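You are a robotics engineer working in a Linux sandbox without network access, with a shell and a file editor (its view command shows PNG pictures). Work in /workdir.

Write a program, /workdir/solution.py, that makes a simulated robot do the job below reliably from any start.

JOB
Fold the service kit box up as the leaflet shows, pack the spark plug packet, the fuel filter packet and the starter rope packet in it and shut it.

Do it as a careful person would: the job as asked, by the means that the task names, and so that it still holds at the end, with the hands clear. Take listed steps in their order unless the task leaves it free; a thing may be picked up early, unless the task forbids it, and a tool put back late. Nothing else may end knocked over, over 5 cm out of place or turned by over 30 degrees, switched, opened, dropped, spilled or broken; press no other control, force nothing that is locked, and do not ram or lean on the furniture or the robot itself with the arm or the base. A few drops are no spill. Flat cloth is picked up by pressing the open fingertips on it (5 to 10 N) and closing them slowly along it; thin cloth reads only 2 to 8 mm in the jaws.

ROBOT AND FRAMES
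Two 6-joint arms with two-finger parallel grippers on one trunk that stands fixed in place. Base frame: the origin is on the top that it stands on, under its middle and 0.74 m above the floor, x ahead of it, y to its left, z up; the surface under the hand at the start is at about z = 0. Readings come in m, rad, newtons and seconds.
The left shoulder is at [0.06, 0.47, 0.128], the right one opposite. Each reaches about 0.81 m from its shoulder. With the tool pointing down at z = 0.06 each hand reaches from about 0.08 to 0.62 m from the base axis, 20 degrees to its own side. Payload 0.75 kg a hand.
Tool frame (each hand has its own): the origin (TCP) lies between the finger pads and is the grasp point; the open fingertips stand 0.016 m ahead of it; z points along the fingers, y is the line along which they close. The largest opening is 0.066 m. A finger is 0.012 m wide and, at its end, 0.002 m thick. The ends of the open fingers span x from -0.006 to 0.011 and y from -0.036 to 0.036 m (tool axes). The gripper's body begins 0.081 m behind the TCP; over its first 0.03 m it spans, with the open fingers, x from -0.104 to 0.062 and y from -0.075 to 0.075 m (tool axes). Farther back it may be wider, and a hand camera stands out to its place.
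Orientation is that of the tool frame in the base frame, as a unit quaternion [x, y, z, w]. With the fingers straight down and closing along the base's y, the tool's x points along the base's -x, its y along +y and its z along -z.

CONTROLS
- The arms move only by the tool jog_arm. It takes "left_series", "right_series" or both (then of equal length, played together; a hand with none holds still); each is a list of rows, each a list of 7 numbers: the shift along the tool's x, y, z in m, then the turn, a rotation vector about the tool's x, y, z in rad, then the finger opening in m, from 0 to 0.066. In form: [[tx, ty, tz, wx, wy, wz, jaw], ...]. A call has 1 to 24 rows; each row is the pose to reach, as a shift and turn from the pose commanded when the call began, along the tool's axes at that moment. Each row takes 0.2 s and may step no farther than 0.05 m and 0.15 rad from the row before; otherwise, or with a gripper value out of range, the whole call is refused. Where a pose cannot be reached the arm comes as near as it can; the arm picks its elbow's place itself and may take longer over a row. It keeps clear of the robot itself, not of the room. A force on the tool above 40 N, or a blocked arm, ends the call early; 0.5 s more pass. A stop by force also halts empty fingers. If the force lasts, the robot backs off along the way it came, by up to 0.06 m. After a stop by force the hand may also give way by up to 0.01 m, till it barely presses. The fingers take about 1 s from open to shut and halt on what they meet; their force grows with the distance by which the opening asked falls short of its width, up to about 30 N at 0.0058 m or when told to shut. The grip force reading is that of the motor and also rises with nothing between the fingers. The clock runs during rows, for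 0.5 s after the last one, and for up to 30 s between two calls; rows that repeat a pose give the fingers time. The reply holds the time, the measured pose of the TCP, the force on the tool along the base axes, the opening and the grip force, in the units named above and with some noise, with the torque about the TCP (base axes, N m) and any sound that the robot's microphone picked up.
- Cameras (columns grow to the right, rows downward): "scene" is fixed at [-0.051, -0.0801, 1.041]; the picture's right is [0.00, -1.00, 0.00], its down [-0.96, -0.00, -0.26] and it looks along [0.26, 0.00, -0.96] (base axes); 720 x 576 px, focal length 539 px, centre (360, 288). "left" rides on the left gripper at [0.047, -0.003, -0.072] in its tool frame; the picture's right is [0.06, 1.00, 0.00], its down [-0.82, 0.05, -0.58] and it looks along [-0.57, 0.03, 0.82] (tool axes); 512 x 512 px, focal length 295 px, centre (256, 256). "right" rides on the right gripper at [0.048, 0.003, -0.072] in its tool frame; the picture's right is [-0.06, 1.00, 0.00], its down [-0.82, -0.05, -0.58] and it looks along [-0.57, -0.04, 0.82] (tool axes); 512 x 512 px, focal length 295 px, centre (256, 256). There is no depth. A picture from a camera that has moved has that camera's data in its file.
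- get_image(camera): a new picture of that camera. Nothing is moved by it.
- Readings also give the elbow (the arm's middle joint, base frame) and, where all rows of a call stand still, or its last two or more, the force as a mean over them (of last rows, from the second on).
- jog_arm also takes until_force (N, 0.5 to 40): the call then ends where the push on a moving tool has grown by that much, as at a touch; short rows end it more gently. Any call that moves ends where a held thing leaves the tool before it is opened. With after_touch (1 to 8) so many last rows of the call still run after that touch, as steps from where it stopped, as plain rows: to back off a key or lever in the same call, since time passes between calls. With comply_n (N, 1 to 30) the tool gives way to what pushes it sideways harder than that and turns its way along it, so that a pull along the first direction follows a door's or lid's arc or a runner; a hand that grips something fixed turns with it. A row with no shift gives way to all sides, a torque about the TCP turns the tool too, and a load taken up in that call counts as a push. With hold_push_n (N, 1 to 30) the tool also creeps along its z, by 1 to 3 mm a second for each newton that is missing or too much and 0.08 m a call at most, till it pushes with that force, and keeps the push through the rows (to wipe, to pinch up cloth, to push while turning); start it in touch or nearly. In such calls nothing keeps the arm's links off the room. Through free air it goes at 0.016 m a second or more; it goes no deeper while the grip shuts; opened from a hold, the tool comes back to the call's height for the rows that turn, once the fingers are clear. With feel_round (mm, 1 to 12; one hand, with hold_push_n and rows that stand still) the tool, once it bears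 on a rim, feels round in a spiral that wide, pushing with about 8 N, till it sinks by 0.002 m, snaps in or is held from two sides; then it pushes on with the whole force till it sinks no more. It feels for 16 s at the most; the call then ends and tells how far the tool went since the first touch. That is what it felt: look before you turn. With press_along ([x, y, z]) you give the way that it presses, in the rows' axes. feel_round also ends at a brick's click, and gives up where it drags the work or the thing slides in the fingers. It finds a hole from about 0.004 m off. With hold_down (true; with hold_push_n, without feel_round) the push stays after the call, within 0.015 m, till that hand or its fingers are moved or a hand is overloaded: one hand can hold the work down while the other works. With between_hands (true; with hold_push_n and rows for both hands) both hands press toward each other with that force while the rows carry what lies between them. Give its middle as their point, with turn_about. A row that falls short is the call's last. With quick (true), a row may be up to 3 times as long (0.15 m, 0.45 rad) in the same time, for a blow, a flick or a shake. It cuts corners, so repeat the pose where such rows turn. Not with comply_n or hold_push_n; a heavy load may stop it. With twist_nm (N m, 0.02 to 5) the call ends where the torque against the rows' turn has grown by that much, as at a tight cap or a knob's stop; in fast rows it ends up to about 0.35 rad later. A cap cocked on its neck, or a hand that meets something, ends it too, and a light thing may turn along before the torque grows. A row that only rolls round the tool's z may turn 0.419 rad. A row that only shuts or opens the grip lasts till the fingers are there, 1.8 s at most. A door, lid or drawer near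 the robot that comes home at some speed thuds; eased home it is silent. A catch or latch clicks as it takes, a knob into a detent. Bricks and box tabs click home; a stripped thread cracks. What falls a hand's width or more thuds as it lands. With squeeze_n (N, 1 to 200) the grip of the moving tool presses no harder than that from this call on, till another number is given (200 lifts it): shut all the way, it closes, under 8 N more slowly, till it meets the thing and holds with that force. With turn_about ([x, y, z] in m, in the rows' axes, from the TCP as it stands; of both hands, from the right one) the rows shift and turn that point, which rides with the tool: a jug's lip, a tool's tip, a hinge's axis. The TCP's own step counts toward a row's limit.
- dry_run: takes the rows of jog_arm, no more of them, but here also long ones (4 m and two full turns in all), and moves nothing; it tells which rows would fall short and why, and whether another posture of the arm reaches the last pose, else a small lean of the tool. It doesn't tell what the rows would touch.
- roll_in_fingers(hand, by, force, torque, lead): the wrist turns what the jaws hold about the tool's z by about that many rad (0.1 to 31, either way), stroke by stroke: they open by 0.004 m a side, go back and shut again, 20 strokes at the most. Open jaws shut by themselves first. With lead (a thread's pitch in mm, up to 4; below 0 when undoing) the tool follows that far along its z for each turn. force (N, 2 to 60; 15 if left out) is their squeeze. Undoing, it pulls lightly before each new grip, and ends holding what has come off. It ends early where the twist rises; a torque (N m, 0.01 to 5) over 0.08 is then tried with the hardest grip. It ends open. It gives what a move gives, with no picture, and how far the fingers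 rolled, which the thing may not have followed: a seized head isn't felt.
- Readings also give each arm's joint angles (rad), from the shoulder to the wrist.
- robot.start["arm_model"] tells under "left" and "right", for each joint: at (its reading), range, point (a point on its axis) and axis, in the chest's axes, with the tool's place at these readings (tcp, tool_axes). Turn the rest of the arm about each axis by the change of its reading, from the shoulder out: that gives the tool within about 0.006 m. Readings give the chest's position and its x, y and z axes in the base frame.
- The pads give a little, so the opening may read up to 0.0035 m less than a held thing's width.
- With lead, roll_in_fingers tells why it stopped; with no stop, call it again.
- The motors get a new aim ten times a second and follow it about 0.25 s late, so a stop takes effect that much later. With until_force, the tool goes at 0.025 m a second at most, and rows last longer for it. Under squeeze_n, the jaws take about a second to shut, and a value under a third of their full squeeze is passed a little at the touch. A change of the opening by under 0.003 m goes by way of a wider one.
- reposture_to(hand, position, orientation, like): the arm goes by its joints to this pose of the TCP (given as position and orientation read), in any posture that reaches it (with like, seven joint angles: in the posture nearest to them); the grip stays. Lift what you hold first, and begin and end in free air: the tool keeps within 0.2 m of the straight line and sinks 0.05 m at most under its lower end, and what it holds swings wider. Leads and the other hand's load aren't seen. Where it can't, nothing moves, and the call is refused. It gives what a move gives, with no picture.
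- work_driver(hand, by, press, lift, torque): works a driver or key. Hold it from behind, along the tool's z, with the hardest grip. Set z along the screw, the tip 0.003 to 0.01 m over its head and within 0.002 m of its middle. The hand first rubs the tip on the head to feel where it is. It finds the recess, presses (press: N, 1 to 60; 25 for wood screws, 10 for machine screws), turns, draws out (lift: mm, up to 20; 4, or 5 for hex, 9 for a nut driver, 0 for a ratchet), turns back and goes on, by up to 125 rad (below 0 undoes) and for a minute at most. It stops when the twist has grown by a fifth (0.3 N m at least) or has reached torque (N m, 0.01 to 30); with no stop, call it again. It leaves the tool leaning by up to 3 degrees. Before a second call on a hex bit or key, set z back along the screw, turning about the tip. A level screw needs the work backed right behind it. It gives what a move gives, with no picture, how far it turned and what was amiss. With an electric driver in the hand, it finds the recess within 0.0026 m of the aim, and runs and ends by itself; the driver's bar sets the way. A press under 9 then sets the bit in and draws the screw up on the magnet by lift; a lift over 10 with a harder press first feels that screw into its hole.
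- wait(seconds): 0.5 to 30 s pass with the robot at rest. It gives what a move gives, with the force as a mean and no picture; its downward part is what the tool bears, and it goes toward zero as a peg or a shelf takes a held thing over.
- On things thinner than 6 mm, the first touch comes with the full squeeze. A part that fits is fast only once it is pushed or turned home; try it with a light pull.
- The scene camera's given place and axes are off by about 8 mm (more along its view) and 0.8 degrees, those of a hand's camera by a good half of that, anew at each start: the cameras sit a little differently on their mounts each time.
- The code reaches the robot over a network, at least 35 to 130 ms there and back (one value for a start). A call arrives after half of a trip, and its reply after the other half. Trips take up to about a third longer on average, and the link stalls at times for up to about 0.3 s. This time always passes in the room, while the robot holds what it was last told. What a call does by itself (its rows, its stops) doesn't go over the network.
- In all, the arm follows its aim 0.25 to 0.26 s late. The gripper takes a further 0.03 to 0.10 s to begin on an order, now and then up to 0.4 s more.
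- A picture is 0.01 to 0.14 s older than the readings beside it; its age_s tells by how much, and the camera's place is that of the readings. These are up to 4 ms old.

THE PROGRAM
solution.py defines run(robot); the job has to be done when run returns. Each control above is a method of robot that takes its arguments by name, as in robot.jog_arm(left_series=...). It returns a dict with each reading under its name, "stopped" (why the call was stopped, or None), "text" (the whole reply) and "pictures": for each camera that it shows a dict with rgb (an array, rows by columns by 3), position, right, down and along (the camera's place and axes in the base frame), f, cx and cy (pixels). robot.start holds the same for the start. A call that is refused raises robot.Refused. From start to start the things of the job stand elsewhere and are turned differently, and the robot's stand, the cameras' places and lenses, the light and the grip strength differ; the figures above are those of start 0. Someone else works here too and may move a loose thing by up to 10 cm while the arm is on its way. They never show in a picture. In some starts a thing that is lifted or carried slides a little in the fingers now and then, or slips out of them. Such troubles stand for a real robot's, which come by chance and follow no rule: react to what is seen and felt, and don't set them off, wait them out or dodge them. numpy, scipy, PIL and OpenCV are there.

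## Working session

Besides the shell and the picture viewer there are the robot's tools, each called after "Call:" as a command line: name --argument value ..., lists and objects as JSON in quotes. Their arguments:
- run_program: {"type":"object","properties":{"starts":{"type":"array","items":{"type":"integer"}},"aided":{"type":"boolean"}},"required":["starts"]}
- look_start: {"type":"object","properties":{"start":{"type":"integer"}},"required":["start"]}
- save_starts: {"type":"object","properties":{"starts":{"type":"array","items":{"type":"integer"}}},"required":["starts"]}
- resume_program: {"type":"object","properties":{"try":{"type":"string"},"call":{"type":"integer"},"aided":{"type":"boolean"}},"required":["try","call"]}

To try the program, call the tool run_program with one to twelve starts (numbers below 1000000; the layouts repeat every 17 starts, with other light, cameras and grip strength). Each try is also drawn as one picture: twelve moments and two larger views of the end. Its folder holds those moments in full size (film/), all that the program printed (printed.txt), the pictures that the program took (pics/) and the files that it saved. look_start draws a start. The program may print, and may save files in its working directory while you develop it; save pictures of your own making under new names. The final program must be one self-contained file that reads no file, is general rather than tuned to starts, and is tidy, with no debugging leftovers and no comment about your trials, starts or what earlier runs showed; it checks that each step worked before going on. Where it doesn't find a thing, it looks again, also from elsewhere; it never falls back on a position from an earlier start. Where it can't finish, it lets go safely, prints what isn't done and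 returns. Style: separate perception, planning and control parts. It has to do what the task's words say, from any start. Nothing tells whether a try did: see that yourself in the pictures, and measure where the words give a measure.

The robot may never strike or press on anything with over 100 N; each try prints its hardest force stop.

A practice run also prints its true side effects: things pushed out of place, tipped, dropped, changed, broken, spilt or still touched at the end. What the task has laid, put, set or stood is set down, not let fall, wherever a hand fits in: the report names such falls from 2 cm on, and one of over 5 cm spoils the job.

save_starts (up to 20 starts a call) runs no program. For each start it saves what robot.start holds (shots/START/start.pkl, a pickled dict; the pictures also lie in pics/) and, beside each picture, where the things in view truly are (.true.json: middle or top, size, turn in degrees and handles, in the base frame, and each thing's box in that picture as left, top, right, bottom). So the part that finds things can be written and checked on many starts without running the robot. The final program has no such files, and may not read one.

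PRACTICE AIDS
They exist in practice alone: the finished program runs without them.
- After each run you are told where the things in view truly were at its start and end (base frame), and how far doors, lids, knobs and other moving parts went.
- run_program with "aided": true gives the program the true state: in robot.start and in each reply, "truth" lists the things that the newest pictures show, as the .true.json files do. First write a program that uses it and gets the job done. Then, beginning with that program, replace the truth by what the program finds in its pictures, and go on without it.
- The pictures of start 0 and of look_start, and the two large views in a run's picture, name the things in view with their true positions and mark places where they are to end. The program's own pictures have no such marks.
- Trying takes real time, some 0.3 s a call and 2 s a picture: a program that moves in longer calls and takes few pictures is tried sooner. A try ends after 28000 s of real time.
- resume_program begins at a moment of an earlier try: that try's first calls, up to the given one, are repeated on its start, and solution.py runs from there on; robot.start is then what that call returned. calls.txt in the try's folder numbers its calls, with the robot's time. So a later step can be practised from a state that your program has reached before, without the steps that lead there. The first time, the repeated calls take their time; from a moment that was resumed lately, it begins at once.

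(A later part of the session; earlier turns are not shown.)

```bash
cd /workdir && ls && wc -l src/*.py && cat solution.py
```

```text
build.sh
dev
geo.py
pics
runs
shots
solution.py
src
src_077
start0
v
   438 src/10_geometry.py
   422 src/20_perception.py
   137 src/25_things.py
   427 src/30_strokes.py
   374 src/40_planner.py
   219 src/50_servo.py
   638 src/60_job.py
  2655 total
import sys; sys.path.insert(0,'/workdir/dev')
from d import *
def run(robot): go(robot,[('065_start6',261)],until=lambda s:s.latched)
```

```bash
cd /workdir && cat src/60_job.py
```

```text
# ======================================================================================
# Control: moving about and looking
# ======================================================================================


class Mover:
    """Moves the hands about the room."""

    def __init__(self, robot):
        self.estimator, self.room = Estimator(), Room()
        self.servo, self.planner = Servo(robot, self.estimator), Planner(self.room, self.estimator)
        self.held = None            # the hand that presses the carton down, and its pose on the carton
        self.packed = {}            # the packets in the carton, placed in its frame

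    @property
    def carton(self):
        return self.estimator.carton

    @property
    def place(self):
        return table_place(self.carton)

    @property
    def angles(self):
        return self.estimator.angles

    def holding(self, hand):
        return bool(self.held) and self.held[0] == hand

    def obstacles(self, arms=()):
        """Balls for the carton, what is in it, and these arms."""
        return np.vstack([carton_balls(self.angles, table=self.carton)] + [packet_balls(packet, self.carton) for packet in self.packed.values()]
                         + [arm_balls(hand, self.servo.joints(hand), self.servo.arms[hand].jaw) for hand in arms])

    def go(self, hand, point, load=0.0, may_park=True):
        """Take a hand through free air to a waypoint; the other hand makes room if it has to."""
        def way():
            return self.planner.transit(hand, self.servo.joints(hand), goal, (self.servo.arms[hand].jaw, point.jaw), self.obstacles([other]), load)

        goal, other = solve_joints(hand, point.pose), OTHER[hand]
        self.servo.synchronise(hand)
        may_park = may_park and not self.holding(other)
        if may_park and gap_between(arm_balls(hand, goal, JAW_OPEN), arm_balls(other, self.servo.joints(other), JAW_OPEN)) < 0.04:
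            self.park(other)
        rows = way()
        if rows is None and may_park:
            self.park(other)
            rows = way()
        if rows is None:
            raise NoWay("the %s hand has no free way" % hand)
        self.servo.follow({hand: [(q, point.jaw, NO_FORCE) for q in rows]}, free=not load)
        if np.linalg.norm((self.servo.tool(hand) - point.pose)[:3, 3]) > 0.012:
            self.servo.guess_command(hand)
            self.servo.synchronise(hand)
            self.servo.move(hand, [point])

    def park(self, hand):
        if self.holding(hand):
            self.let_go()
        if np.abs(self.servo.tool(hand) - Planner.PARKED[hand]).max() > 0.08:
            self.go(hand, Waypoint(Planner.PARKED[hand], JAW_OPEN), may_park=False)

    def play(self, hand, waypoints, step=0.01, **options):
        """Follow waypoints given in the carton's frame."""
        braced = self.holding(OTHER[hand]) and options.get("onward", False)
        self.servo.move(hand, placed(self.carton, waypoints), step, 0.14, braced=braced, **options)

    def let_go(self):
        if self.held:
            hand, self.held = self.held[0], None
            here = self.servo.tool(hand)
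            self.servo.move(hand, [(here, None), (raised(here, 0.004), None), (withdrawn(raised(here, 0.004), HOVER), None)], 0.012)

    def back_off(self, hand):
        """Ease the fingers open and draw them out of whatever they are at."""
        self.servo.carrying, jaw = False, min(self.servo.arms[hand].jaw + 0.014, JAW_OPEN)
        for distance, height in ((0.0, 0.0), (0.03, 0.005), (0.0, 0.045)):
            with contextlib.suppress(Trouble):
                self.servo.move(hand, [(withdrawn(raised(self.servo.tool(hand), height), distance), jaw)], 0.01, squeeze_n=200)


class Observer(Mover):
    """Keeps the estimates of the carton and the other things true to the pictures."""

    SURVEY = [(0.16, 0.34), (0.16, 0.08), (0.42, 0.46), (0.42, 0.16), (0.62, 0.2), (0.32, -0.1), (0.62, 0.45), (0.2, -0.3), (0.1, 0.12)]

    def __init__(self, robot):
        super().__init__(robot)
        self.views = {camera: self.servo.view(camera, picture) for camera, picture in robot.start["pictures"].items()}
        self.calibrated = False
        self.unknown = {}           # the panels whose folds are yet to be measured, and their ranges

    def see(self, camera):
        self.views[camera] = self.servo.view(camera)
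        return self.views[camera]

    def look(self, camera):
        """Refine the carton's estimate by a new picture; tells whether the picture bears it out."""
        fit = self.estimator.fit_carton(self.see(camera), self.unknown)
        if fit.good:
            self.estimator.accept(fit)
        self.note_packets(self.views[camera])
        return fit.good

    def look_at(self, point, distance, tried, hands=HANDS, panels=()):
        """Point a free hand's camera at point, otherwise than from the poses tried, and so that the folds of these panels
        show well; gives that hand."""
        options = []
        for hand, stretch in itertools.product(hands, (1, 1.5)):
            if self.holding(hand):
                continue
            poses, costs = self.planner.viewpoints(hand, point, distance * stretch, self.obstacles(self.held[:1] if self.held else ()))
            costs = costs + stretch + 0.25 * np.abs(solve_joints(hand, poses) - self.servo.joints(hand)).max(-1)
            for before in tried:
                costs += 2.5 * np.exp(-((poses - before) ** 2).sum((1, 2)) / 1.5)
            options += [(costs[k] - sum(np.log(self.estimator.sensitivity(self.views[hand], poses[k], name) + 100) for name in panels)
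                         / max(len(panels), 1), hand, poses[k]) for k in np.argsort(costs)[:30]]
        for _, hand, T in sorted(options, key=lambda option: option[0])[:4]:
            with contextlib.suppress(NoWay):
                self.go(hand, Waypoint(T, JAW_OPEN))
                tried.append(T)
                return hand
        if not self.held:
            raise Trouble("no hand can look there")
        self.let_go()
        return self.look_at(point, distance, tried, hands, panels)

    # ---- the carton ----

    def find_carton(self, spread=(0.13, 0.13, 50 * DEG)):
        """Seek the carton round about its last place, first from afar."""
        place, tried = self.place, []
        for attempt in range(6):
            view = self.see(self.look_at(np.r_[place[:2], 0], 0.2, tried) if attempt else "scene")
            fit = self.estimator.fit_carton(view, self.unknown)
            if fit.share < 0.85 or not fit.good:
                other = seek_carton(self.estimator, view, place - spread, place + spread)
                fit = other if other.matched > 80 and other.matched * other.share > 1.1 * fit.matched * fit.share else fit
            if fit.good:
                self.estimator.accept(fit)
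                self.note_packets(view)
                return
        raise Trouble("the carton is nowhere to be seen")

    def measure(self):
        """Find the unknown folds, which may lie anywhere in their ranges, by looking at them from several sides."""
        tried, sightings = [], []
        for attempt in range(7):
            middles = [transform(panel_pose(self.angles, name), lifted(PANELS[name].outline.mean(0), 0.0)) for name in self.unknown]
            view = self.see(self.look_at(transform(self.carton, np.mean(middles, 0)), 0.14, tried, panels=self.unknown))
            rough = self.estimator.fit_carton(view, self.unknown)
            if rough.matched < 35 or rough.share < 0.35:
                self.estimator.loosen(0.008, 0.06)
                if attempt % 2:
                    with contextlib.suppress(Trouble):
                        self.find_carton()
                continue
            sightings.append((view, self.estimator.carton_eye(view, rough.state)))
            folds, clear = scan_folds(sightings, self.angles, self.unknown)
            self.estimator.expect_folds(folds, 0.06)
            if "inner wall" in folds and is_rolled(folds):
                self.estimator.expect_folds(ROLLED, 0.015)
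            if len(sightings) >= (2 if clear else 4) and self.estimator.confirm([view for view, _ in sightings], self.unknown):
                self.unknown = {}
                return
        raise Trouble("the pictures do not show how the %s stands" % list(self.unknown)[0])

    # ---- the other things ----

    def note_packets(self, view):
        """Take over from a picture the packets that it shows better than before, or elsewhere; gives what it shows."""
        found = find_packets(view, self.estimator.eye(view)) if self.calibrated and not self.servo.carrying else {}
        for name, packet in found.items():
            known = self.packet(name)
            if known is None or packet.doubt < ROUGH and (packet.doubt < known.doubt + 0.001
                                                          or np.linalg.norm((packet.place - known.place)[:2]) > 0.02 + 3 * packet.doubt):
                self.put_on_record(name, packet)
        return found

    def packet(self, name):
        """A packet as placed in the base frame, or None."""
        if name in self.packed:
            return self.packed[name]._replace(place=table_place(self.carton @ table_pose(*self.packed[name].place)))
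        return self.room.packets.get(name)

    def put_on_record(self, name, packet):
        self.forget(name)
        local = table_place(inverse(self.carton) @ table_pose(*packet.place))
        if abs(local[0]) < HALF_WIDTH and abs(local[1]) < HALF_DEPTH and self.angles["inner wall"] > 60 * DEG:
            self.packed[name] = packet._replace(place=local)
        else:
            self.room.packets[name] = packet

    def forget(self, name):
        self.packed.pop(name, None)
        self.room.packets.pop(name, None)

    def sight_packet(self, name):
        """Look at a packet from nearby, seeking it all over the table if need be."""
        spots, tried = [np.array(spot) for spot in self.SURVEY], []
        self.note_packets(self.see("scene"))
        for _ in range(len(spots) + 8):
            known = self.packet(name)
            if known is None and not spots:
                break
            with contextlib.suppress(Trouble):
                hand = self.look_at(np.r_[known.place[:2] if known else spots.pop(0), 0.01], 0.12 if known else 0.2, tried if known else [])
                seen = self.note_packets(self.see(hand)).get(name)
                if seen and seen.doubt < 0.008:
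                    self.put_on_record(name, seen)
                    return
                if seen:
                    self.put_on_record(name, seen)
                elif known and len(tried) % 2 == 0:
                    self.forget(name)
                    spots.insert(0, known.place[:2])
        raise Trouble("the %s packet is nowhere to be seen" % name)

    # ---- at the start ----

    def get_bearings(self):
        """Find everything, and learn from the flat blank how the arms and cameras are out of true."""
        views = list(self.views.values())
        for hand in HANDS:
            self.servo.synchronise(hand)
            self.servo.move(hand, [(Planner.PARKED[hand], JAW_OPEN)], 0.035, free=True)
        views.append(self.see("scene"))
        self.room.leaflet = find_leaflet(self.estimator, views)
        self.estimator.place_carton((0.22, -0.08, 0), 0.02, 0.1)
        self.find_carton((0.24, 0.34, np.pi))
        for hand in HANDS:
            views += self._calibrate(hand)
        self.calibrated = True
        self.room.leaflet = find_leaflet(self.estimator, views)
        for spot in self.SURVEY[:4]:
            with contextlib.suppress(Trouble):
                views.append(self.see(self.look_at(np.r_[spot, 0], 0.2, [])))
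        trinkets = []
        for view in views[3:]:
            self.note_packets(view)
            trinkets += find_trinkets(view, self.estimator.eye(view))
        for name in PACKETS:
            if self.packet(name) is None:
                self.sight_packet(name)
        for place in trinkets[::-1]:
            if all(np.linalg.norm(place - other) > gap for other, gap in
                   [(self.packet("spark plug").place[:2], 0.06)] + [(other, 0.025) for other in self.room.trinkets]):
                self.room.trinkets.append(place)

    def _calibrate(self, hand):
        views, tried, mounted = [], [], False
        spots = [transform(self.carton, [x, y, 0]) for x, y in ((-0.07, 0), (0.07, 0), (0, -0.08), (0, 0.13))]
        spots = sorted(spots, key=lambda spot: np.linalg.norm(spot - SHOULDER[hand]))
        for attempt in range(8):
            with contextlib.suppress(Trouble):
                view = self.see(self.look_at(spots[attempt % 2], (0.17, 0.12)[len(views) > 1], tried, [hand]))
                fingers = self.estimator.fit_fingers(view)
                if not mounted and fingers.share > 0.8:
                    self.estimator.accept(fingers)
                    mounted = True
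                fit = self.estimator.fit_carton(view)
                if fit.good and fit.share > 0.7:
                    self.estimator.accept(fit)
                    views.append(view)
                else:
                    self.find_carton()
            if mounted and len(views) >= 4:
                break
        self.park(hand)
        if len(views) < 2:
            raise Trouble("the %s camera does not show the carton" % hand)
        return views


# ======================================================================================
# Control: the job
# ======================================================================================


class Worker(Observer):
    """Does single steps on the carton and the packets."""

    def hover(self, hand, point):
        """Take a hand to a waypoint over the carton, and see that the carton is still there."""
        before = self.place
        self.go(hand, placed(self.carton, [point])[0])
        self.estimator.loosen(0.002, 0.015, 0.01)
        sure = self.look(hand)
        if not sure:
            self.find_carton()
        if Planner.effort(Planner.moves(before, self.place)) > 0.018:
            raise Moved("the carton has moved")
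        if not sure:
            self.go(hand, placed(self.carton, [point])[0])

    def miss(self, hand, point):
        """How far the tool is from a waypoint, along the carton's axes."""
        return transform(inverse(self.carton) @ self.servo.tool(hand), TIP) - transform(point.pose, TIP)

    @contextlib.contextmanager
    def touching(self, hand):
        try:
            yield
        except Trouble:
            self.back_off(hand)
            raise

    # ---- holding the carton down ----

    def press(self, hand, point):
        """Touch down lightly, then press from the height that was felt; gives the waypoint at that height."""
        self.play(hand, [Waypoint(raised(point.pose, 0.007), point.jaw), Waypoint(point.pose, point.jaw),
                         Waypoint(point.pose, point.jaw, -5 * EZ)], 0.006)
< truncated lines 314-335 >
... and np.allclose(self.held[1], stance.hold) and self.servo.arms[OTHER[hand]].exact):
            self.let_go()
            self.park(hand)
            self.hold(OTHER[hand], stance.hold)
        self.hover(hand, stance.stroke.legs["hover"][0])

    def perform(self, step, stance):
        """Play the stroke; what has come of it is then unknown."""
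        try:
            with self.touching(stance.hand):
                getattr(self, "_" + step.kind)(stance.hand, stance.stroke.legs)
            self.servo.overloads = 0
            self.estimator.expect_folds({name: angle for name, angle in step.shapes[-1].items() if angle != step.shapes[0][name]}, 0.06)
        finally:
            self.estimator.loosen(0.005, 0.04, 0.03)
            self.unknown = scans_after(step)

    def _lift(self, hand, legs):
        self.play(hand, legs["hover"] + legs["reach"][:1])
        self.play(hand, legs["reach"][1:], 0.003, onward=True)
        way = unit(legs["reach"][-1].force * [1, 1, 0])
        felt = way * np.clip(way @ self.miss(hand, legs["reach"][-1]), -0.005, 0.005)
        self.servo.shift_aim(hand, self.carton[:3, :3] @ felt)
        self.play(hand, placed(pose(felt), legs["work"]), onward=True)
        self.play(hand, legs["leave"], onward=True)

    def _fold(self, hand, legs):
        self.play(hand, legs["reach"])
        self.play(hand, legs["work"], 0.006, onward=True)
        self.play(hand, legs["back"] + legs["leave"], onward=True)

    def _pinch(self, hand, legs):
        self.play(hand, legs["reach"])
        if np.linalg.norm(self.miss(hand, legs["reach"][-1])) > 0.009:
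            raise Trouble("the fingers did not get round the card")
        self.servo.grip(hand, 0.0, squeeze_n=12 if self.held else 200)
        self.play(hand, legs["work"])
        self.play(hand, legs["back"], onward=True)
        self.play(hand, legs["leave"], squeeze_n=200)

    def _roll(self, hand, legs):
        self.play(hand, legs["reach"])
        self.play(hand, legs["work"], 0.004, onward=True)
        self.servo.grip(hand, 0.0)
        here = inverse(self.carton) @ self.servo.tool(hand)
        for _ in range(3):
            with contextlib.suppress(Overload):
                self.play(hand, [point._replace(pose=here) for point in legs["tuck"]], onward=True)
            if self.servo.arms[hand].jaw < 0.0105:
                break
            self.play(hand, [Waypoint(here, self.servo.arms[hand].jaw + 0.003)] * 3, onward=True)
            self.servo.grip(hand, 0.0)
        self.play(hand, legs["leave"], onward=True)

    def _latch(self, hand, legs):
        self.play(hand, legs["reach"], 0.008)
        self.play(hand, legs["work"], onward=True)
        self.play(hand, legs["leave"], onward=True)

    def _shut(self, hand, legs):
        self.play(hand, legs["reach"])
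        self.play(hand, legs["work"], onward=True)
        self.play(hand, legs["tuck"], 0.005, onward=True)
        if self.miss(hand, legs["tuck"][-1])[2] > 0.0045:
            raise Trouble("the flap has come down on the front wall")
        self.let_go()
        self._press_home(hand, legs)

    def _press_home(self, hand, legs):
        """Press the lid harder and harder till it is level with the rim."""
        self.play(hand, legs["home"], 0.005, onward=True)
        for push in range(7, 20, 3):
            if self.miss(hand, legs["home"][-1])[2] < 0.001:
                break
            self.play(hand, [legs["home"][-1]._replace(force=-push * EZ)] * 2, onward=True)
        self.play(hand, legs["leave"], onward=True)

    # ---- sliding the carton ----

    def slide(self, goal):
        """Slide the carton to the planner's place number goal, in legs with a look after each."""
        self.let_go()
        left = []
        while len(left) < 3 or left[-1] < left[-3] - 0.01:
            here = self.place
            route = self.planner.route(self.angles, here, goal)
            efforts = np.r_[0, np.cumsum(self.planner.effort(np.diff(route, axis=0)))]
            left.append(efforts[-1])
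            if efforts[-1] < 0.016:
                return
            room = self.planner.carton_clearance(self.angles, route[efforts < 0.2]).min()
            hand, handle, count = self.planner.slide_grip(self.angles, route[efforts < np.interp(room, [0.01, 0.05], [0.11, 0.22])])
            if hand is None:
                raise Trouble("no hand can slide the carton")
            self.park(OTHER[hand])
            with contextlib.suppress(Moved):
                self.hover(hand, handle.hover)
                try:
                    with self.touching(hand):
                        self._drag(hand, handle, route[:count] + np.outer(np.linspace(1, 0, count), Planner.moves(here, self.place)))
                finally:
                    if not self.look(hand):
                        self.find_carton()
        raise Trouble("the carton does not slide as it should")

    def _drag(self, hand, handle, route):
        grip = handle.grip
        if handle.pinch:
            self.play(hand, [grip])
            self.servo.grip(hand, 0.0)
            carried = Waypoint(raised(grip.pose, 0.002), 0.0)
        else:
            carried = self.press(hand, grip)
        try:
            self.servo.move(hand, [placed(T, [carried])[0] for T in table_pose(*route.T)], 0.014, 0.1, onward=True)
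        finally:
            self.estimator.place_carton(table_place(self.servo.tool(hand) @ inverse(grip.pose)), 0.008, 0.06)
        self.play(hand, [Waypoint(grip.pose, grip.jaw), handle.hover], 0.012)

    # ---- carrying packets ----

    def carry(self, name, goals, costs):
        """Take a packet to one of the goals (poses), or part of the way there."""
        self.let_go()
        if self.packet(name) is None or self.packet(name).doubt > 0.02:
            self.sight_packet(name)
        for _ in range(5):
            packet = self.packet(name)
            self.forget(name)
            plan = self.planner.carry(packet, goals, costs, self.obstacles())
            self.put_on_record(name, packet)
            if plan is None:
                raise Trouble("no hand can carry the %s packet" % name)
            hand, grasp, width, goal = plan
            self.park(OTHER[hand])
            self.go(hand, Waypoint(withdrawn(table_pose(*packet.place) @ grasp, 0.07), JAW_OPEN))
            seen = self.note_packets(self.see(hand)).get(name)
            if not seen or seen.doubt > 0.008:
                self.sight_packet(name)
                if np.linalg.norm((self.packet(name).place - packet.place)[:2]) > 0.004:
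                    continue
                seen = self.packet(name)
                self.go(hand, Waypoint(withdrawn(table_pose(*packet.place) @ grasp, 0.07), JAW_OPEN))
            turn = wrap(2 * (seen.place[2] - packet.place[2])) / 2
            self.put_on_record(name, seen)
            if np.linalg.norm((seen.place - packet.place)[:2]) < 0.015 and abs(turn) < 12 * DEG and seen.size == packet.size:
                start = raised(table_pose(*seen.place[:2], packet.place[2] + turn), CARD * (name in self.packed))
                return self._transfer(name, hand, start @ grasp, goal @ grasp, width, packet._replace(place=table_place(goal), doubt=0.01))
        raise Trouble("the %s packet does not lie still" % name)

    def _transfer(self, name, hand, start, goal, width, arrived):
        arm, (wide, narrow) = self.servo.arms[hand], (min(width + extra, JAW_OPEN) for extra in (0.02, 0.008))
        self.forget(name)
        with self.touching(hand):
            self.servo.move(hand, [(withdrawn(start, 0.035), wide), (withdrawn(start, 0.008), wide), (start, wide)], 0.009)
            self.servo.grip(hand, 0.0, squeeze_n=18)
            if abs(arm.jaw - width - 0.001) > 0.007:
                raise Trouble("the fingers have missed the %s packet" % name)
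            self.servo.carrying = True
            for target in (goal, goal, start, start):       # what cannot be taken there is put back
                down = self._set_down(hand, target, arrived.size[0] / 2 - 0.01)
                if arm.jaw < width - 0.008:
                    raise Trouble("the %s packet has slipped out" % name)
                if down:
                    break
            self.servo.carrying, here = False, self.servo.tool(hand)
            self.servo.move(hand, [(here, narrow)] * 3 + [(raised(here, 0.07), narrow), (raised(here, 0.08), JAW_OPEN)], 0.012, squeeze_n=200)
        self.put_on_record(name, arrived._replace(place=table_place(target @ inverse(goal) @ table_pose(*arrived.place))))
        seen = self.note_packets(self.see(hand)).get(name)
        if not seen or seen.doubt > 0.008:
            self.sight_packet(name)

    def _set_down(self, hand, target, load):
        """Take what the hand holds to the tool pose target, and feel it touch down; tells whether that worked."""
        def over(T):
            near = gap_between(balls_of(T[None, :3, 3], 0.06), self.obstacles()) < 0
            return raised(T, max(target[2, 3] + (0.07 if near else 0.03) - T[2, 3], 0))

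        try:
            self.servo.move(hand, [(over(self.servo.tool(hand)), 0.0)], 0.012)
            self.go(hand, Waypoint(over(target), 0.0), load)
            self.servo.move(hand, [(raised(target, 0.012), 0.0)], 0.01)
            self.servo.move(hand, [(target, 0.0), (target, 0.0, -4 * EZ), (target, 0.0, -4 * EZ)], 0.004, onward=True)
        except Trouble:
            return False
        return self.servo.tool(hand)[2, 3] - target[2, 3] < 0.012


class Job(Worker):
    """Decides from what is seen which step is due, till the box is shut."""

    ASIDE = 0.37        # beyond this y, a packet is out of the way of the folding
    PARKING = table_pose(*np.array(list(itertools.product((0.33, 0.42, 0.5), (0.44, 0.53), np.arange(12) * np.pi / 6))).T)

    def __init__(self, robot):
        super().__init__(robot)
        self.tries, self.shunned, self.done = Counter(), [], False
        self.postures = {}          # for each move, the hands and postures with which it has been tried

    @property
    def latched(self):
        return self.servo.clicks >= 2

    def work(self):
        self.get_bearings()
        troubles = 0
        while not self.done:
            try:
                self.next_step()
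            except Trouble as trouble:
                troubles += 1
                print("Trying again, as %s." % trouble)
                if troubles > 30:
                    raise
                self.let_go()

    def attempt(self, what, limit):
        self.tries[what] += 1
        if self.tries[what] > limit:
            raise Stuck("%s has been tried too often" % what[1])

    def next_step(self):
        if self.unknown:
            return self.measure()
        moves = [] if self.packed else next_moves(self.angles, self.tries, self.latched)
        astray = [name for name in PACKETS if name not in self.packed and (self.packet(name) is None or self.packet(name).place[1] < self.ASIDE)]
        unpacked = [name for name in PACKETS if name not in self.packed or not in_carton(self.packed[name])]
        if lid_slope(self.angles) < 4 * DEG:
            self.done = True
        elif moves and astray:
            name = min(astray, key=lambda name: self.tries["aside", name])
            self.attempt(("aside", name), 8)
            self.carry(name, self.PARKING, 0.5 * np.linalg.norm(self.PARKING[:, :2, 3] - [0.33, 0.44], axis=1))
        elif moves:
            self.fold(moves)
        elif unpacked:
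            self.attempt(("pack", unpacked[0]), 8)
            self.estimator.loosen(0.002, 0.015)
            self.find_carton()
            goals, costs = slots(unpacked[0])
            self.carry(unpacked[0], self.carton @ goals, costs)
        else:
            self.fold([(shut_step, "lid")])

    def fold(self, moves):
        """Make the move that goes best from here, or slide the carton to where some do."""
        options = [(Choices(maker(self.angles, name), self.postures.get((maker, name), ())), (maker, name)) for maker, name in moves]
        arrived = self.shunned and Planner.effort(Planner.moves(self.shunned[-1], self.place)) < 0.03
        stances = [self.planner.stance(choices, self.carton, self.held) for choices, _ in options]
        stance, (choices, move) = max(zip(stances, options), key=lambda pair: pair[0].score + 0.3 * (pair[1][1][0] is fold_step))
        if stance.score > (0.2 if arrived else 0.4):
            self.postures.setdefault(move, []).append((stance.hand, stance.posture))
            self.take_stance(stance)
            self.attempt(move, 14 if move[0] is lift_step else 7)
            self.shunned = self.shunned[-1:]
            self.perform(choices.step, stance)
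            return
        self.attempt(("slide", "sliding the carton"), 24)
        self.let_go()
        for enough in (0.4, 0.2):
            goal = self.planner.best_place(self.angles, self.place, self.agenda(options), self.shunned + [self.place], enough)
            if goal is not None:
                self.shunned.append(self.planner.places[goal])
                return self.slide(goal)
        self.shunned.append(self.place)
        raise Trouble("no place suits the next step")

    def agenda(self, options):
        """The groups of tasks that are due, as far ahead as is worth planning for."""
        angles, tries, latched = self.angles, Counter(self.tries), self.latched
        for _ in range(3):
            tasks = [[choices] + ([Choices(fold_step(choices.step.shapes[-1], name))] if maker is lift_step else [])
                     for choices, (maker, name) in options]
            yield tasks
            before, kind = angles, options[0][0].step.kind
            tries.update(move for _, move in options)
            for task in tasks:
                angles = {**angles, **{name: angle for name, angle in task[-1].step.shapes[-1].items() if angle != before[name]}}
            if options[0][0].step.panel == "lid":
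                return
            latched = latched or kind in ("roll", "latch")
            options = [(Choices(maker(angles, name)), (maker, name)) for maker, name in next_moves(angles, tries, latched) or [(shut_step, "lid")]]

    def clear_away(self):
        with contextlib.suppress(Trouble):
            self.let_go()
        for hand in HANDS + HANDS:
            with contextlib.suppress(Trouble):
                self.park(hand)

    def undone(self):
        folding = not self.packed and next_moves(self.angles, self.tries, self.latched)
        return ", ".join(["folding the box up"] * bool(folding) + ["packing the %s packet" % name for name in PACKETS if name not in self.packed]
                         + ["shutting the box"] * (not self.done))


def run(robot):
    job = Job(robot)
    try:
        job.work()
    except (Trouble, Stuck) as trouble:
        print("Giving up, as %s." % trouble)
    job.clear_away()
    print("Not done: %s." % job.undone() if job.undone() else "The box is folded, packed and shut.")
```

```bash
cd /workdir && sed -n 308,340p src/60_job.py; cat src/50_servo.py
```

```text
    # ---- holding the carton down ----

    def press(self, hand, point):
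        """Touch down lightly, then press from the height that was felt; gives the waypoint at that height."""
        self.play(hand, [Waypoint(raised(point.pose, 0.007), point.jaw), Waypoint(point.pose, point.jaw),
                         Waypoint(point.pose, point.jaw, -5 * EZ)], 0.006)
        felt = self.miss(hand, point)[2]
        if abs(felt) > 0.006:
            raise Trouble("the %s hand did not come down on the card" % hand)
        point = point._replace(pose=raised(point.pose, felt))
        self.play(hand, [point._replace(force=-5 * EZ), point], onward=True)
        return point

    def hold(self, hand, T):
        self.hover(hand, Waypoint(raised(T, HOVER), 0.045))
        with self.touching(hand):
            self.play(hand, [Waypoint(raised(T, 0.014), 0.0)], free=True)
            self.press(hand, Waypoint(T, 0.0, bracing(NO_FORCE)))
        self.held = hand, T

    # ---- strokes ----

    def take_stance(self, stance):
        hand = stance.hand
        if stance.hold is None:
            self.let_go()
            self.park(OTHER[hand])
        elif not (self.holding(OTHER[hand]) and np.allclose(self.held[1], stance.hold) and self.servo.arms[OTHER[hand]].exact):
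            self.let_go()
            self.park(hand)
            self.hold(OTHER[hand], stance.hold)
        self.hover(hand, stance.stroke.legs["hover"][0])

# ======================================================================================
# Control: the arms
# ======================================================================================


class Trouble(Exception):
    """A step did not work."""


class NoWay(Trouble):
    """A move was not made, for want of room."""


class Overload(Trouble):
    """The robot has stopped at its force limit."""


class Moved(Trouble):
    """The carton is not where the step was planned for."""


class Stuck(Exception):
    """Trying again is of no use."""


class Arm:
    """One arm's latest readings, its last command, and a learnt model of how it trails commands."""

    def __init__(self, hand):
        self.hand = hand
        self.command, self.jaw_command = None, JAW_OPEN
        self.exact = False              # whether the command is known, not guessed
        self.heading = np.zeros(6)
        self.aim = None                 # the last waypoint that was asked for
        # per joint: lag by friction (rad) and sag per unit of gravity torque (rad per N m)
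        self.trail = np.array([[2.4, 0], [17.5, -3.6], [7, -1.9], [2, -20], [3, -16], [4, 0]]) / 1000
        self.trail_spread = np.array([np.diag([a, b]) ** 2.0 for a, b in
                                      np.array([[1, 0], [3, 0.5], [2, 0.5], [1, 8], [1, 6], [1.5, 0]]) / 1000])

    def read(self, reply):
        self.read_pose = pose(reply[self.hand + "_position"],
                              Rotation.from_quat(reply[self.hand + "_orientation"]).as_matrix())
        self.read_joints = np.delete(reply[self.hand + "_joint angles"], 2)
        self.jaw = reply[self.hand + "_grip_width"]
        self.force = np.array(reply[self.hand + "_contact_force"])

    def lead(self, joints, heading):
        """How far the command must lie beyond joints for the arm to get there."""
        return self.trail[:, 0] * heading + self.trail[:, 1] * gravity_torque(self.hand, joints)

    def learn(self, moving):
        """Refine the trailing model, or else the guess at the command, from where the joints that were moving have come to rest."""
        lag = solve_joints(self.hand, self.command) - self.read_joints
        if not self.exact:
            self.command = forward(self.hand, self.read_joints + np.where(moving, self.lead(self.read_joints, self.heading), lag))
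            return
        for j, terms in enumerate(np.column_stack([self.heading, gravity_torque(self.hand, self.read_joints)])):
            if moving[j]:
                gain = self.trail_spread[j] @ terms / (terms @ self.trail_spread[j] @ terms + 0.002 ** 2)
                self.trail[j] += gain * np.clip(lag[j] - terms @ self.trail[j], -0.006, 0.006)
                self.trail_spread[j] -= np.outer(gain, terms @ self.trail_spread[j])


class Servo:
    """Moves the true tool poses along given paths, allowing for joint offsets, friction and sag."""

    ROWS = 24
    SAFE_READING = 34       # N; the robot stops at 40

    def __init__(self, robot, estimator):
        self.robot, self.estimator = robot, estimator
        self.arms = {hand: Arm(hand) for hand in HANDS}
        self.clicks = 0
        self.overloads = 0          # each makes the arms press less, till a step has worked
        self.carrying = False       # otherwise it is no harm when card slides out of the fingers
        self._read(robot.start)
        for hand in HANDS:
            self.guess_command(hand)

    def _read(self, reply):
        self.reply = reply
        self.clicks += str(reply.get("heard")).count("click")
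        for arm in self.arms.values():
            arm.read(reply)

    def guess_command(self, hand):
        """The command of an arm that was told to stay where it was, and has since sagged until friction held it."""
        arm = self.arms[hand]
        sag = arm.lead(arm.read_joints, 0)
        lead = np.sign(sag) * np.maximum(np.abs(sag) - arm.trail[:, 0], 0)
        arm.command, arm.exact = forward(hand, arm.read_joints + lead), False

    def joints(self, hand):
        return solve_joints(hand, self.tool(hand))

    def tool(self, hand):
        arm = self.arms[hand]
        return self.estimator.corrected(hand, arm.read_joints, arm.read_pose)

    def view(self, camera, picture=None):
        picture = picture or self.robot.get_image(camera=camera)["pictures"][camera]
        if camera == "scene":
            return View(camera, picture)
        arm = self.arms[camera]
        return View(camera, picture, arm.read_joints, arm.read_pose)

    def wait(self, seconds):
        self._read(self.robot.wait(seconds=seconds))

    def synchronise(self, hand):
        """Rows count from the commanded pose, which a stop leaves unknown; naming a pose outright, in free air, mends that."""
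        arm = self.arms[hand]
        if arm.exact:
            return
        self.guess_command(hand)
        T = raised(arm.command, 0.004)
        try:
            self._read(self.robot.reposture_to(hand=hand, position=T[:3, 3].tolist(), like=np.insert(arm.read_joints, 2, 0).tolist(),
                                               orientation=Rotation.from_matrix(T[:3, :3]).as_quat().tolist()))
            arm.command, arm.exact = T, True
        except self.robot.Refused:
            pass

    def _targets(self, hand, path, onward):
        """Commanded poses, jaw openings and joint headings that make the arm pass through path."""
        arm, offsets, rows = self.arms[hand], self.estimator.offsets(hand), []
        before = anchor = solve_joints(hand, arm.aim.pose) - offsets if onward else arm.read_joints
        heading = arm.heading
        for joints, jaw, force in path:
            yielding, joints = joint_yield(hand, joints, force), joints - offsets
            change = joints - anchor
            moving = np.abs(change) > 0.0012
            heading, anchor = np.where(moving, np.sign(change), heading), np.where(moving, joints, anchor)
            if np.abs(joints - before).max() < 1e-5:
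                heading = np.where(np.abs(yielding) > 0.002, np.sign(yielding), heading)
            if force.any():
                shares = np.linspace(1, 0.3, 15)
                readings = np.linalg.norm(np.outer(shares, force) + friction_force(hand, joints, heading), axis=1)
                yielding = yielding * shares[np.argmin(np.maximum(readings, self.SAFE_READING - 3 * min(self.overloads, 3)))]
            rows.append((forward(hand, joints + arm.lead(joints, heading) + yielding), jaw, heading, np.abs(change) > 0.004))
            before = joints
        return rows

    def _play(self, targets, options):
        """Send the targets, cut into rows of allowed length, in as few calls as may be."""
        commands, rows = {hand: self.arms[hand].command for hand in targets}, []
        for k in range(max(map(len, targets.values()))):
            due = {hand: path[min(k, len(path) - 1)] for hand, path in targets.items()}
            steps = np.array([pose_step(commands[hand], due[hand][0]) for hand in due])
            parts = int((np.linalg.norm(steps.reshape(-1, 2, 3), axis=2) / [0.048, 0.145]).max()) + 1
            rows += [{hand: (blend(commands[hand], target[0], (i + 1) / parts), *target[1:3]) for hand, target in due.items()}
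                     for i in range(parts)]
            commands = {hand: target[0] for hand, target in due.items()}
        while rows:
            batch, rows = rows[:self.ROWS], rows[self.ROWS:]
            try:
                self._read(self.robot.jog_arm(**options, **{
                    hand + "_series": [[*pose_step(self.arms[hand].command, row[hand][0]).tolist(), float(np.clip(row[hand][1], 0, JAW_OPEN))]
                                       for row in batch] for hand in targets}))
            except self.robot.Refused as refusal:
                raise Trouble("a move was refused (%s)" % refusal)
            for hand, row in batch[-1].items():
                self.arms[hand].command, self.arms[hand].jaw_command, self.arms[hand].heading = row
            stop = self.reply["stopped"]
            if stop:
                for hand in HANDS:
                    self.guess_command(hand)
                if "left the tool" not in stop or self.carrying:
                    self.overloads += "force" in stop
                    raise (Overload if "force" in stop else Trouble)("the arm %s" % re.split(r" \(the|;", stop)[0])
                rows = batch[min(int(re.search(r"row (\d+)", stop).group(1)), len(batch)) - 1:] + rows
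            elif any("out of reach" in key for key in self.reply):
                for hand in targets:
                    self.guess_command(hand)
                raise NoWay("an arm could not follow its path")

    def shift_aim(self, hand, shift):
        """Go on as if the last waypoint had lain that much farther."""
        arm = self.arms[hand]
        arm.aim = arm.aim._replace(pose=pose(shift) @ arm.aim.pose)

    def follow(self, paths, free=False, onward=False, **options):
        """Play {hand: [(true joint angles, jaw, force to exert), ...]}, one entry a row; free says that nothing is touched."""
        targets = {hand: self._targets(hand, path, onward) for hand, path in paths.items()}
        for hand, path in paths.items():
            self.arms[hand].aim = Waypoint(forward(hand, path[-1][0]), *path[-1][1:])
        self._play(targets, options)
        if free:
            for hand, rows in targets.items():
                self.arms[hand].learn(rows[-1][3])

    def straight(self, hand, waypoints, step=0.02, turn=0.1, start=None):
        """Rows along straight tool moves through waypoints."""
        last, path = start or Waypoint(self.tool(hand), self.arms[hand].jaw_command), []
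        for point in waypoints:
            point = Waypoint(*point)
            point = point._replace(jaw=last.jaw if point.jaw is None else point.jaw)
            move = pose_step(last.pose, point.pose)
            n = max(1, int(np.ceil(max(np.linalg.norm(move[:3]) / step, np.linalg.norm(move[3:]) / turn,
                                       abs(point.jaw - last.jaw) / 0.012, np.linalg.norm(point.force - last.force) / 6))))
            path += [(solve_joints(hand, blend(last.pose, point.pose, t)), last.jaw + t * (point.jaw - last.jaw),
                      last.force + t * (point.force - last.force)) for t in np.arange(1, n + 1) / n]
            last = point
        return path

    def move(self, hand, waypoints, step=0.02, turn=0.1, free=False, onward=False, braced=False, **options):
        """onward goes on from the last waypoint, not from where the tool is; braced has the other hand, which is
        pressing down, push against this one's sideways forces."""
        paths = {hand: self.straight(hand, waypoints, step, turn, self.arms[hand].aim if onward else None)}
        if braced:
            T, jaw, _ = self.arms[OTHER[hand]].aim
            paths[OTHER[hand]] = [(solve_joints(OTHER[hand], T), jaw, bracing(force)) for _, _, force in paths[hand]]
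        self.follow(paths, free, onward, **options)

    def grip(self, hand, jaw, **options):
        arm = self.arms[hand]
        self._play({hand: [(arm.command, jaw, arm.heading)] * 2}, options)
```

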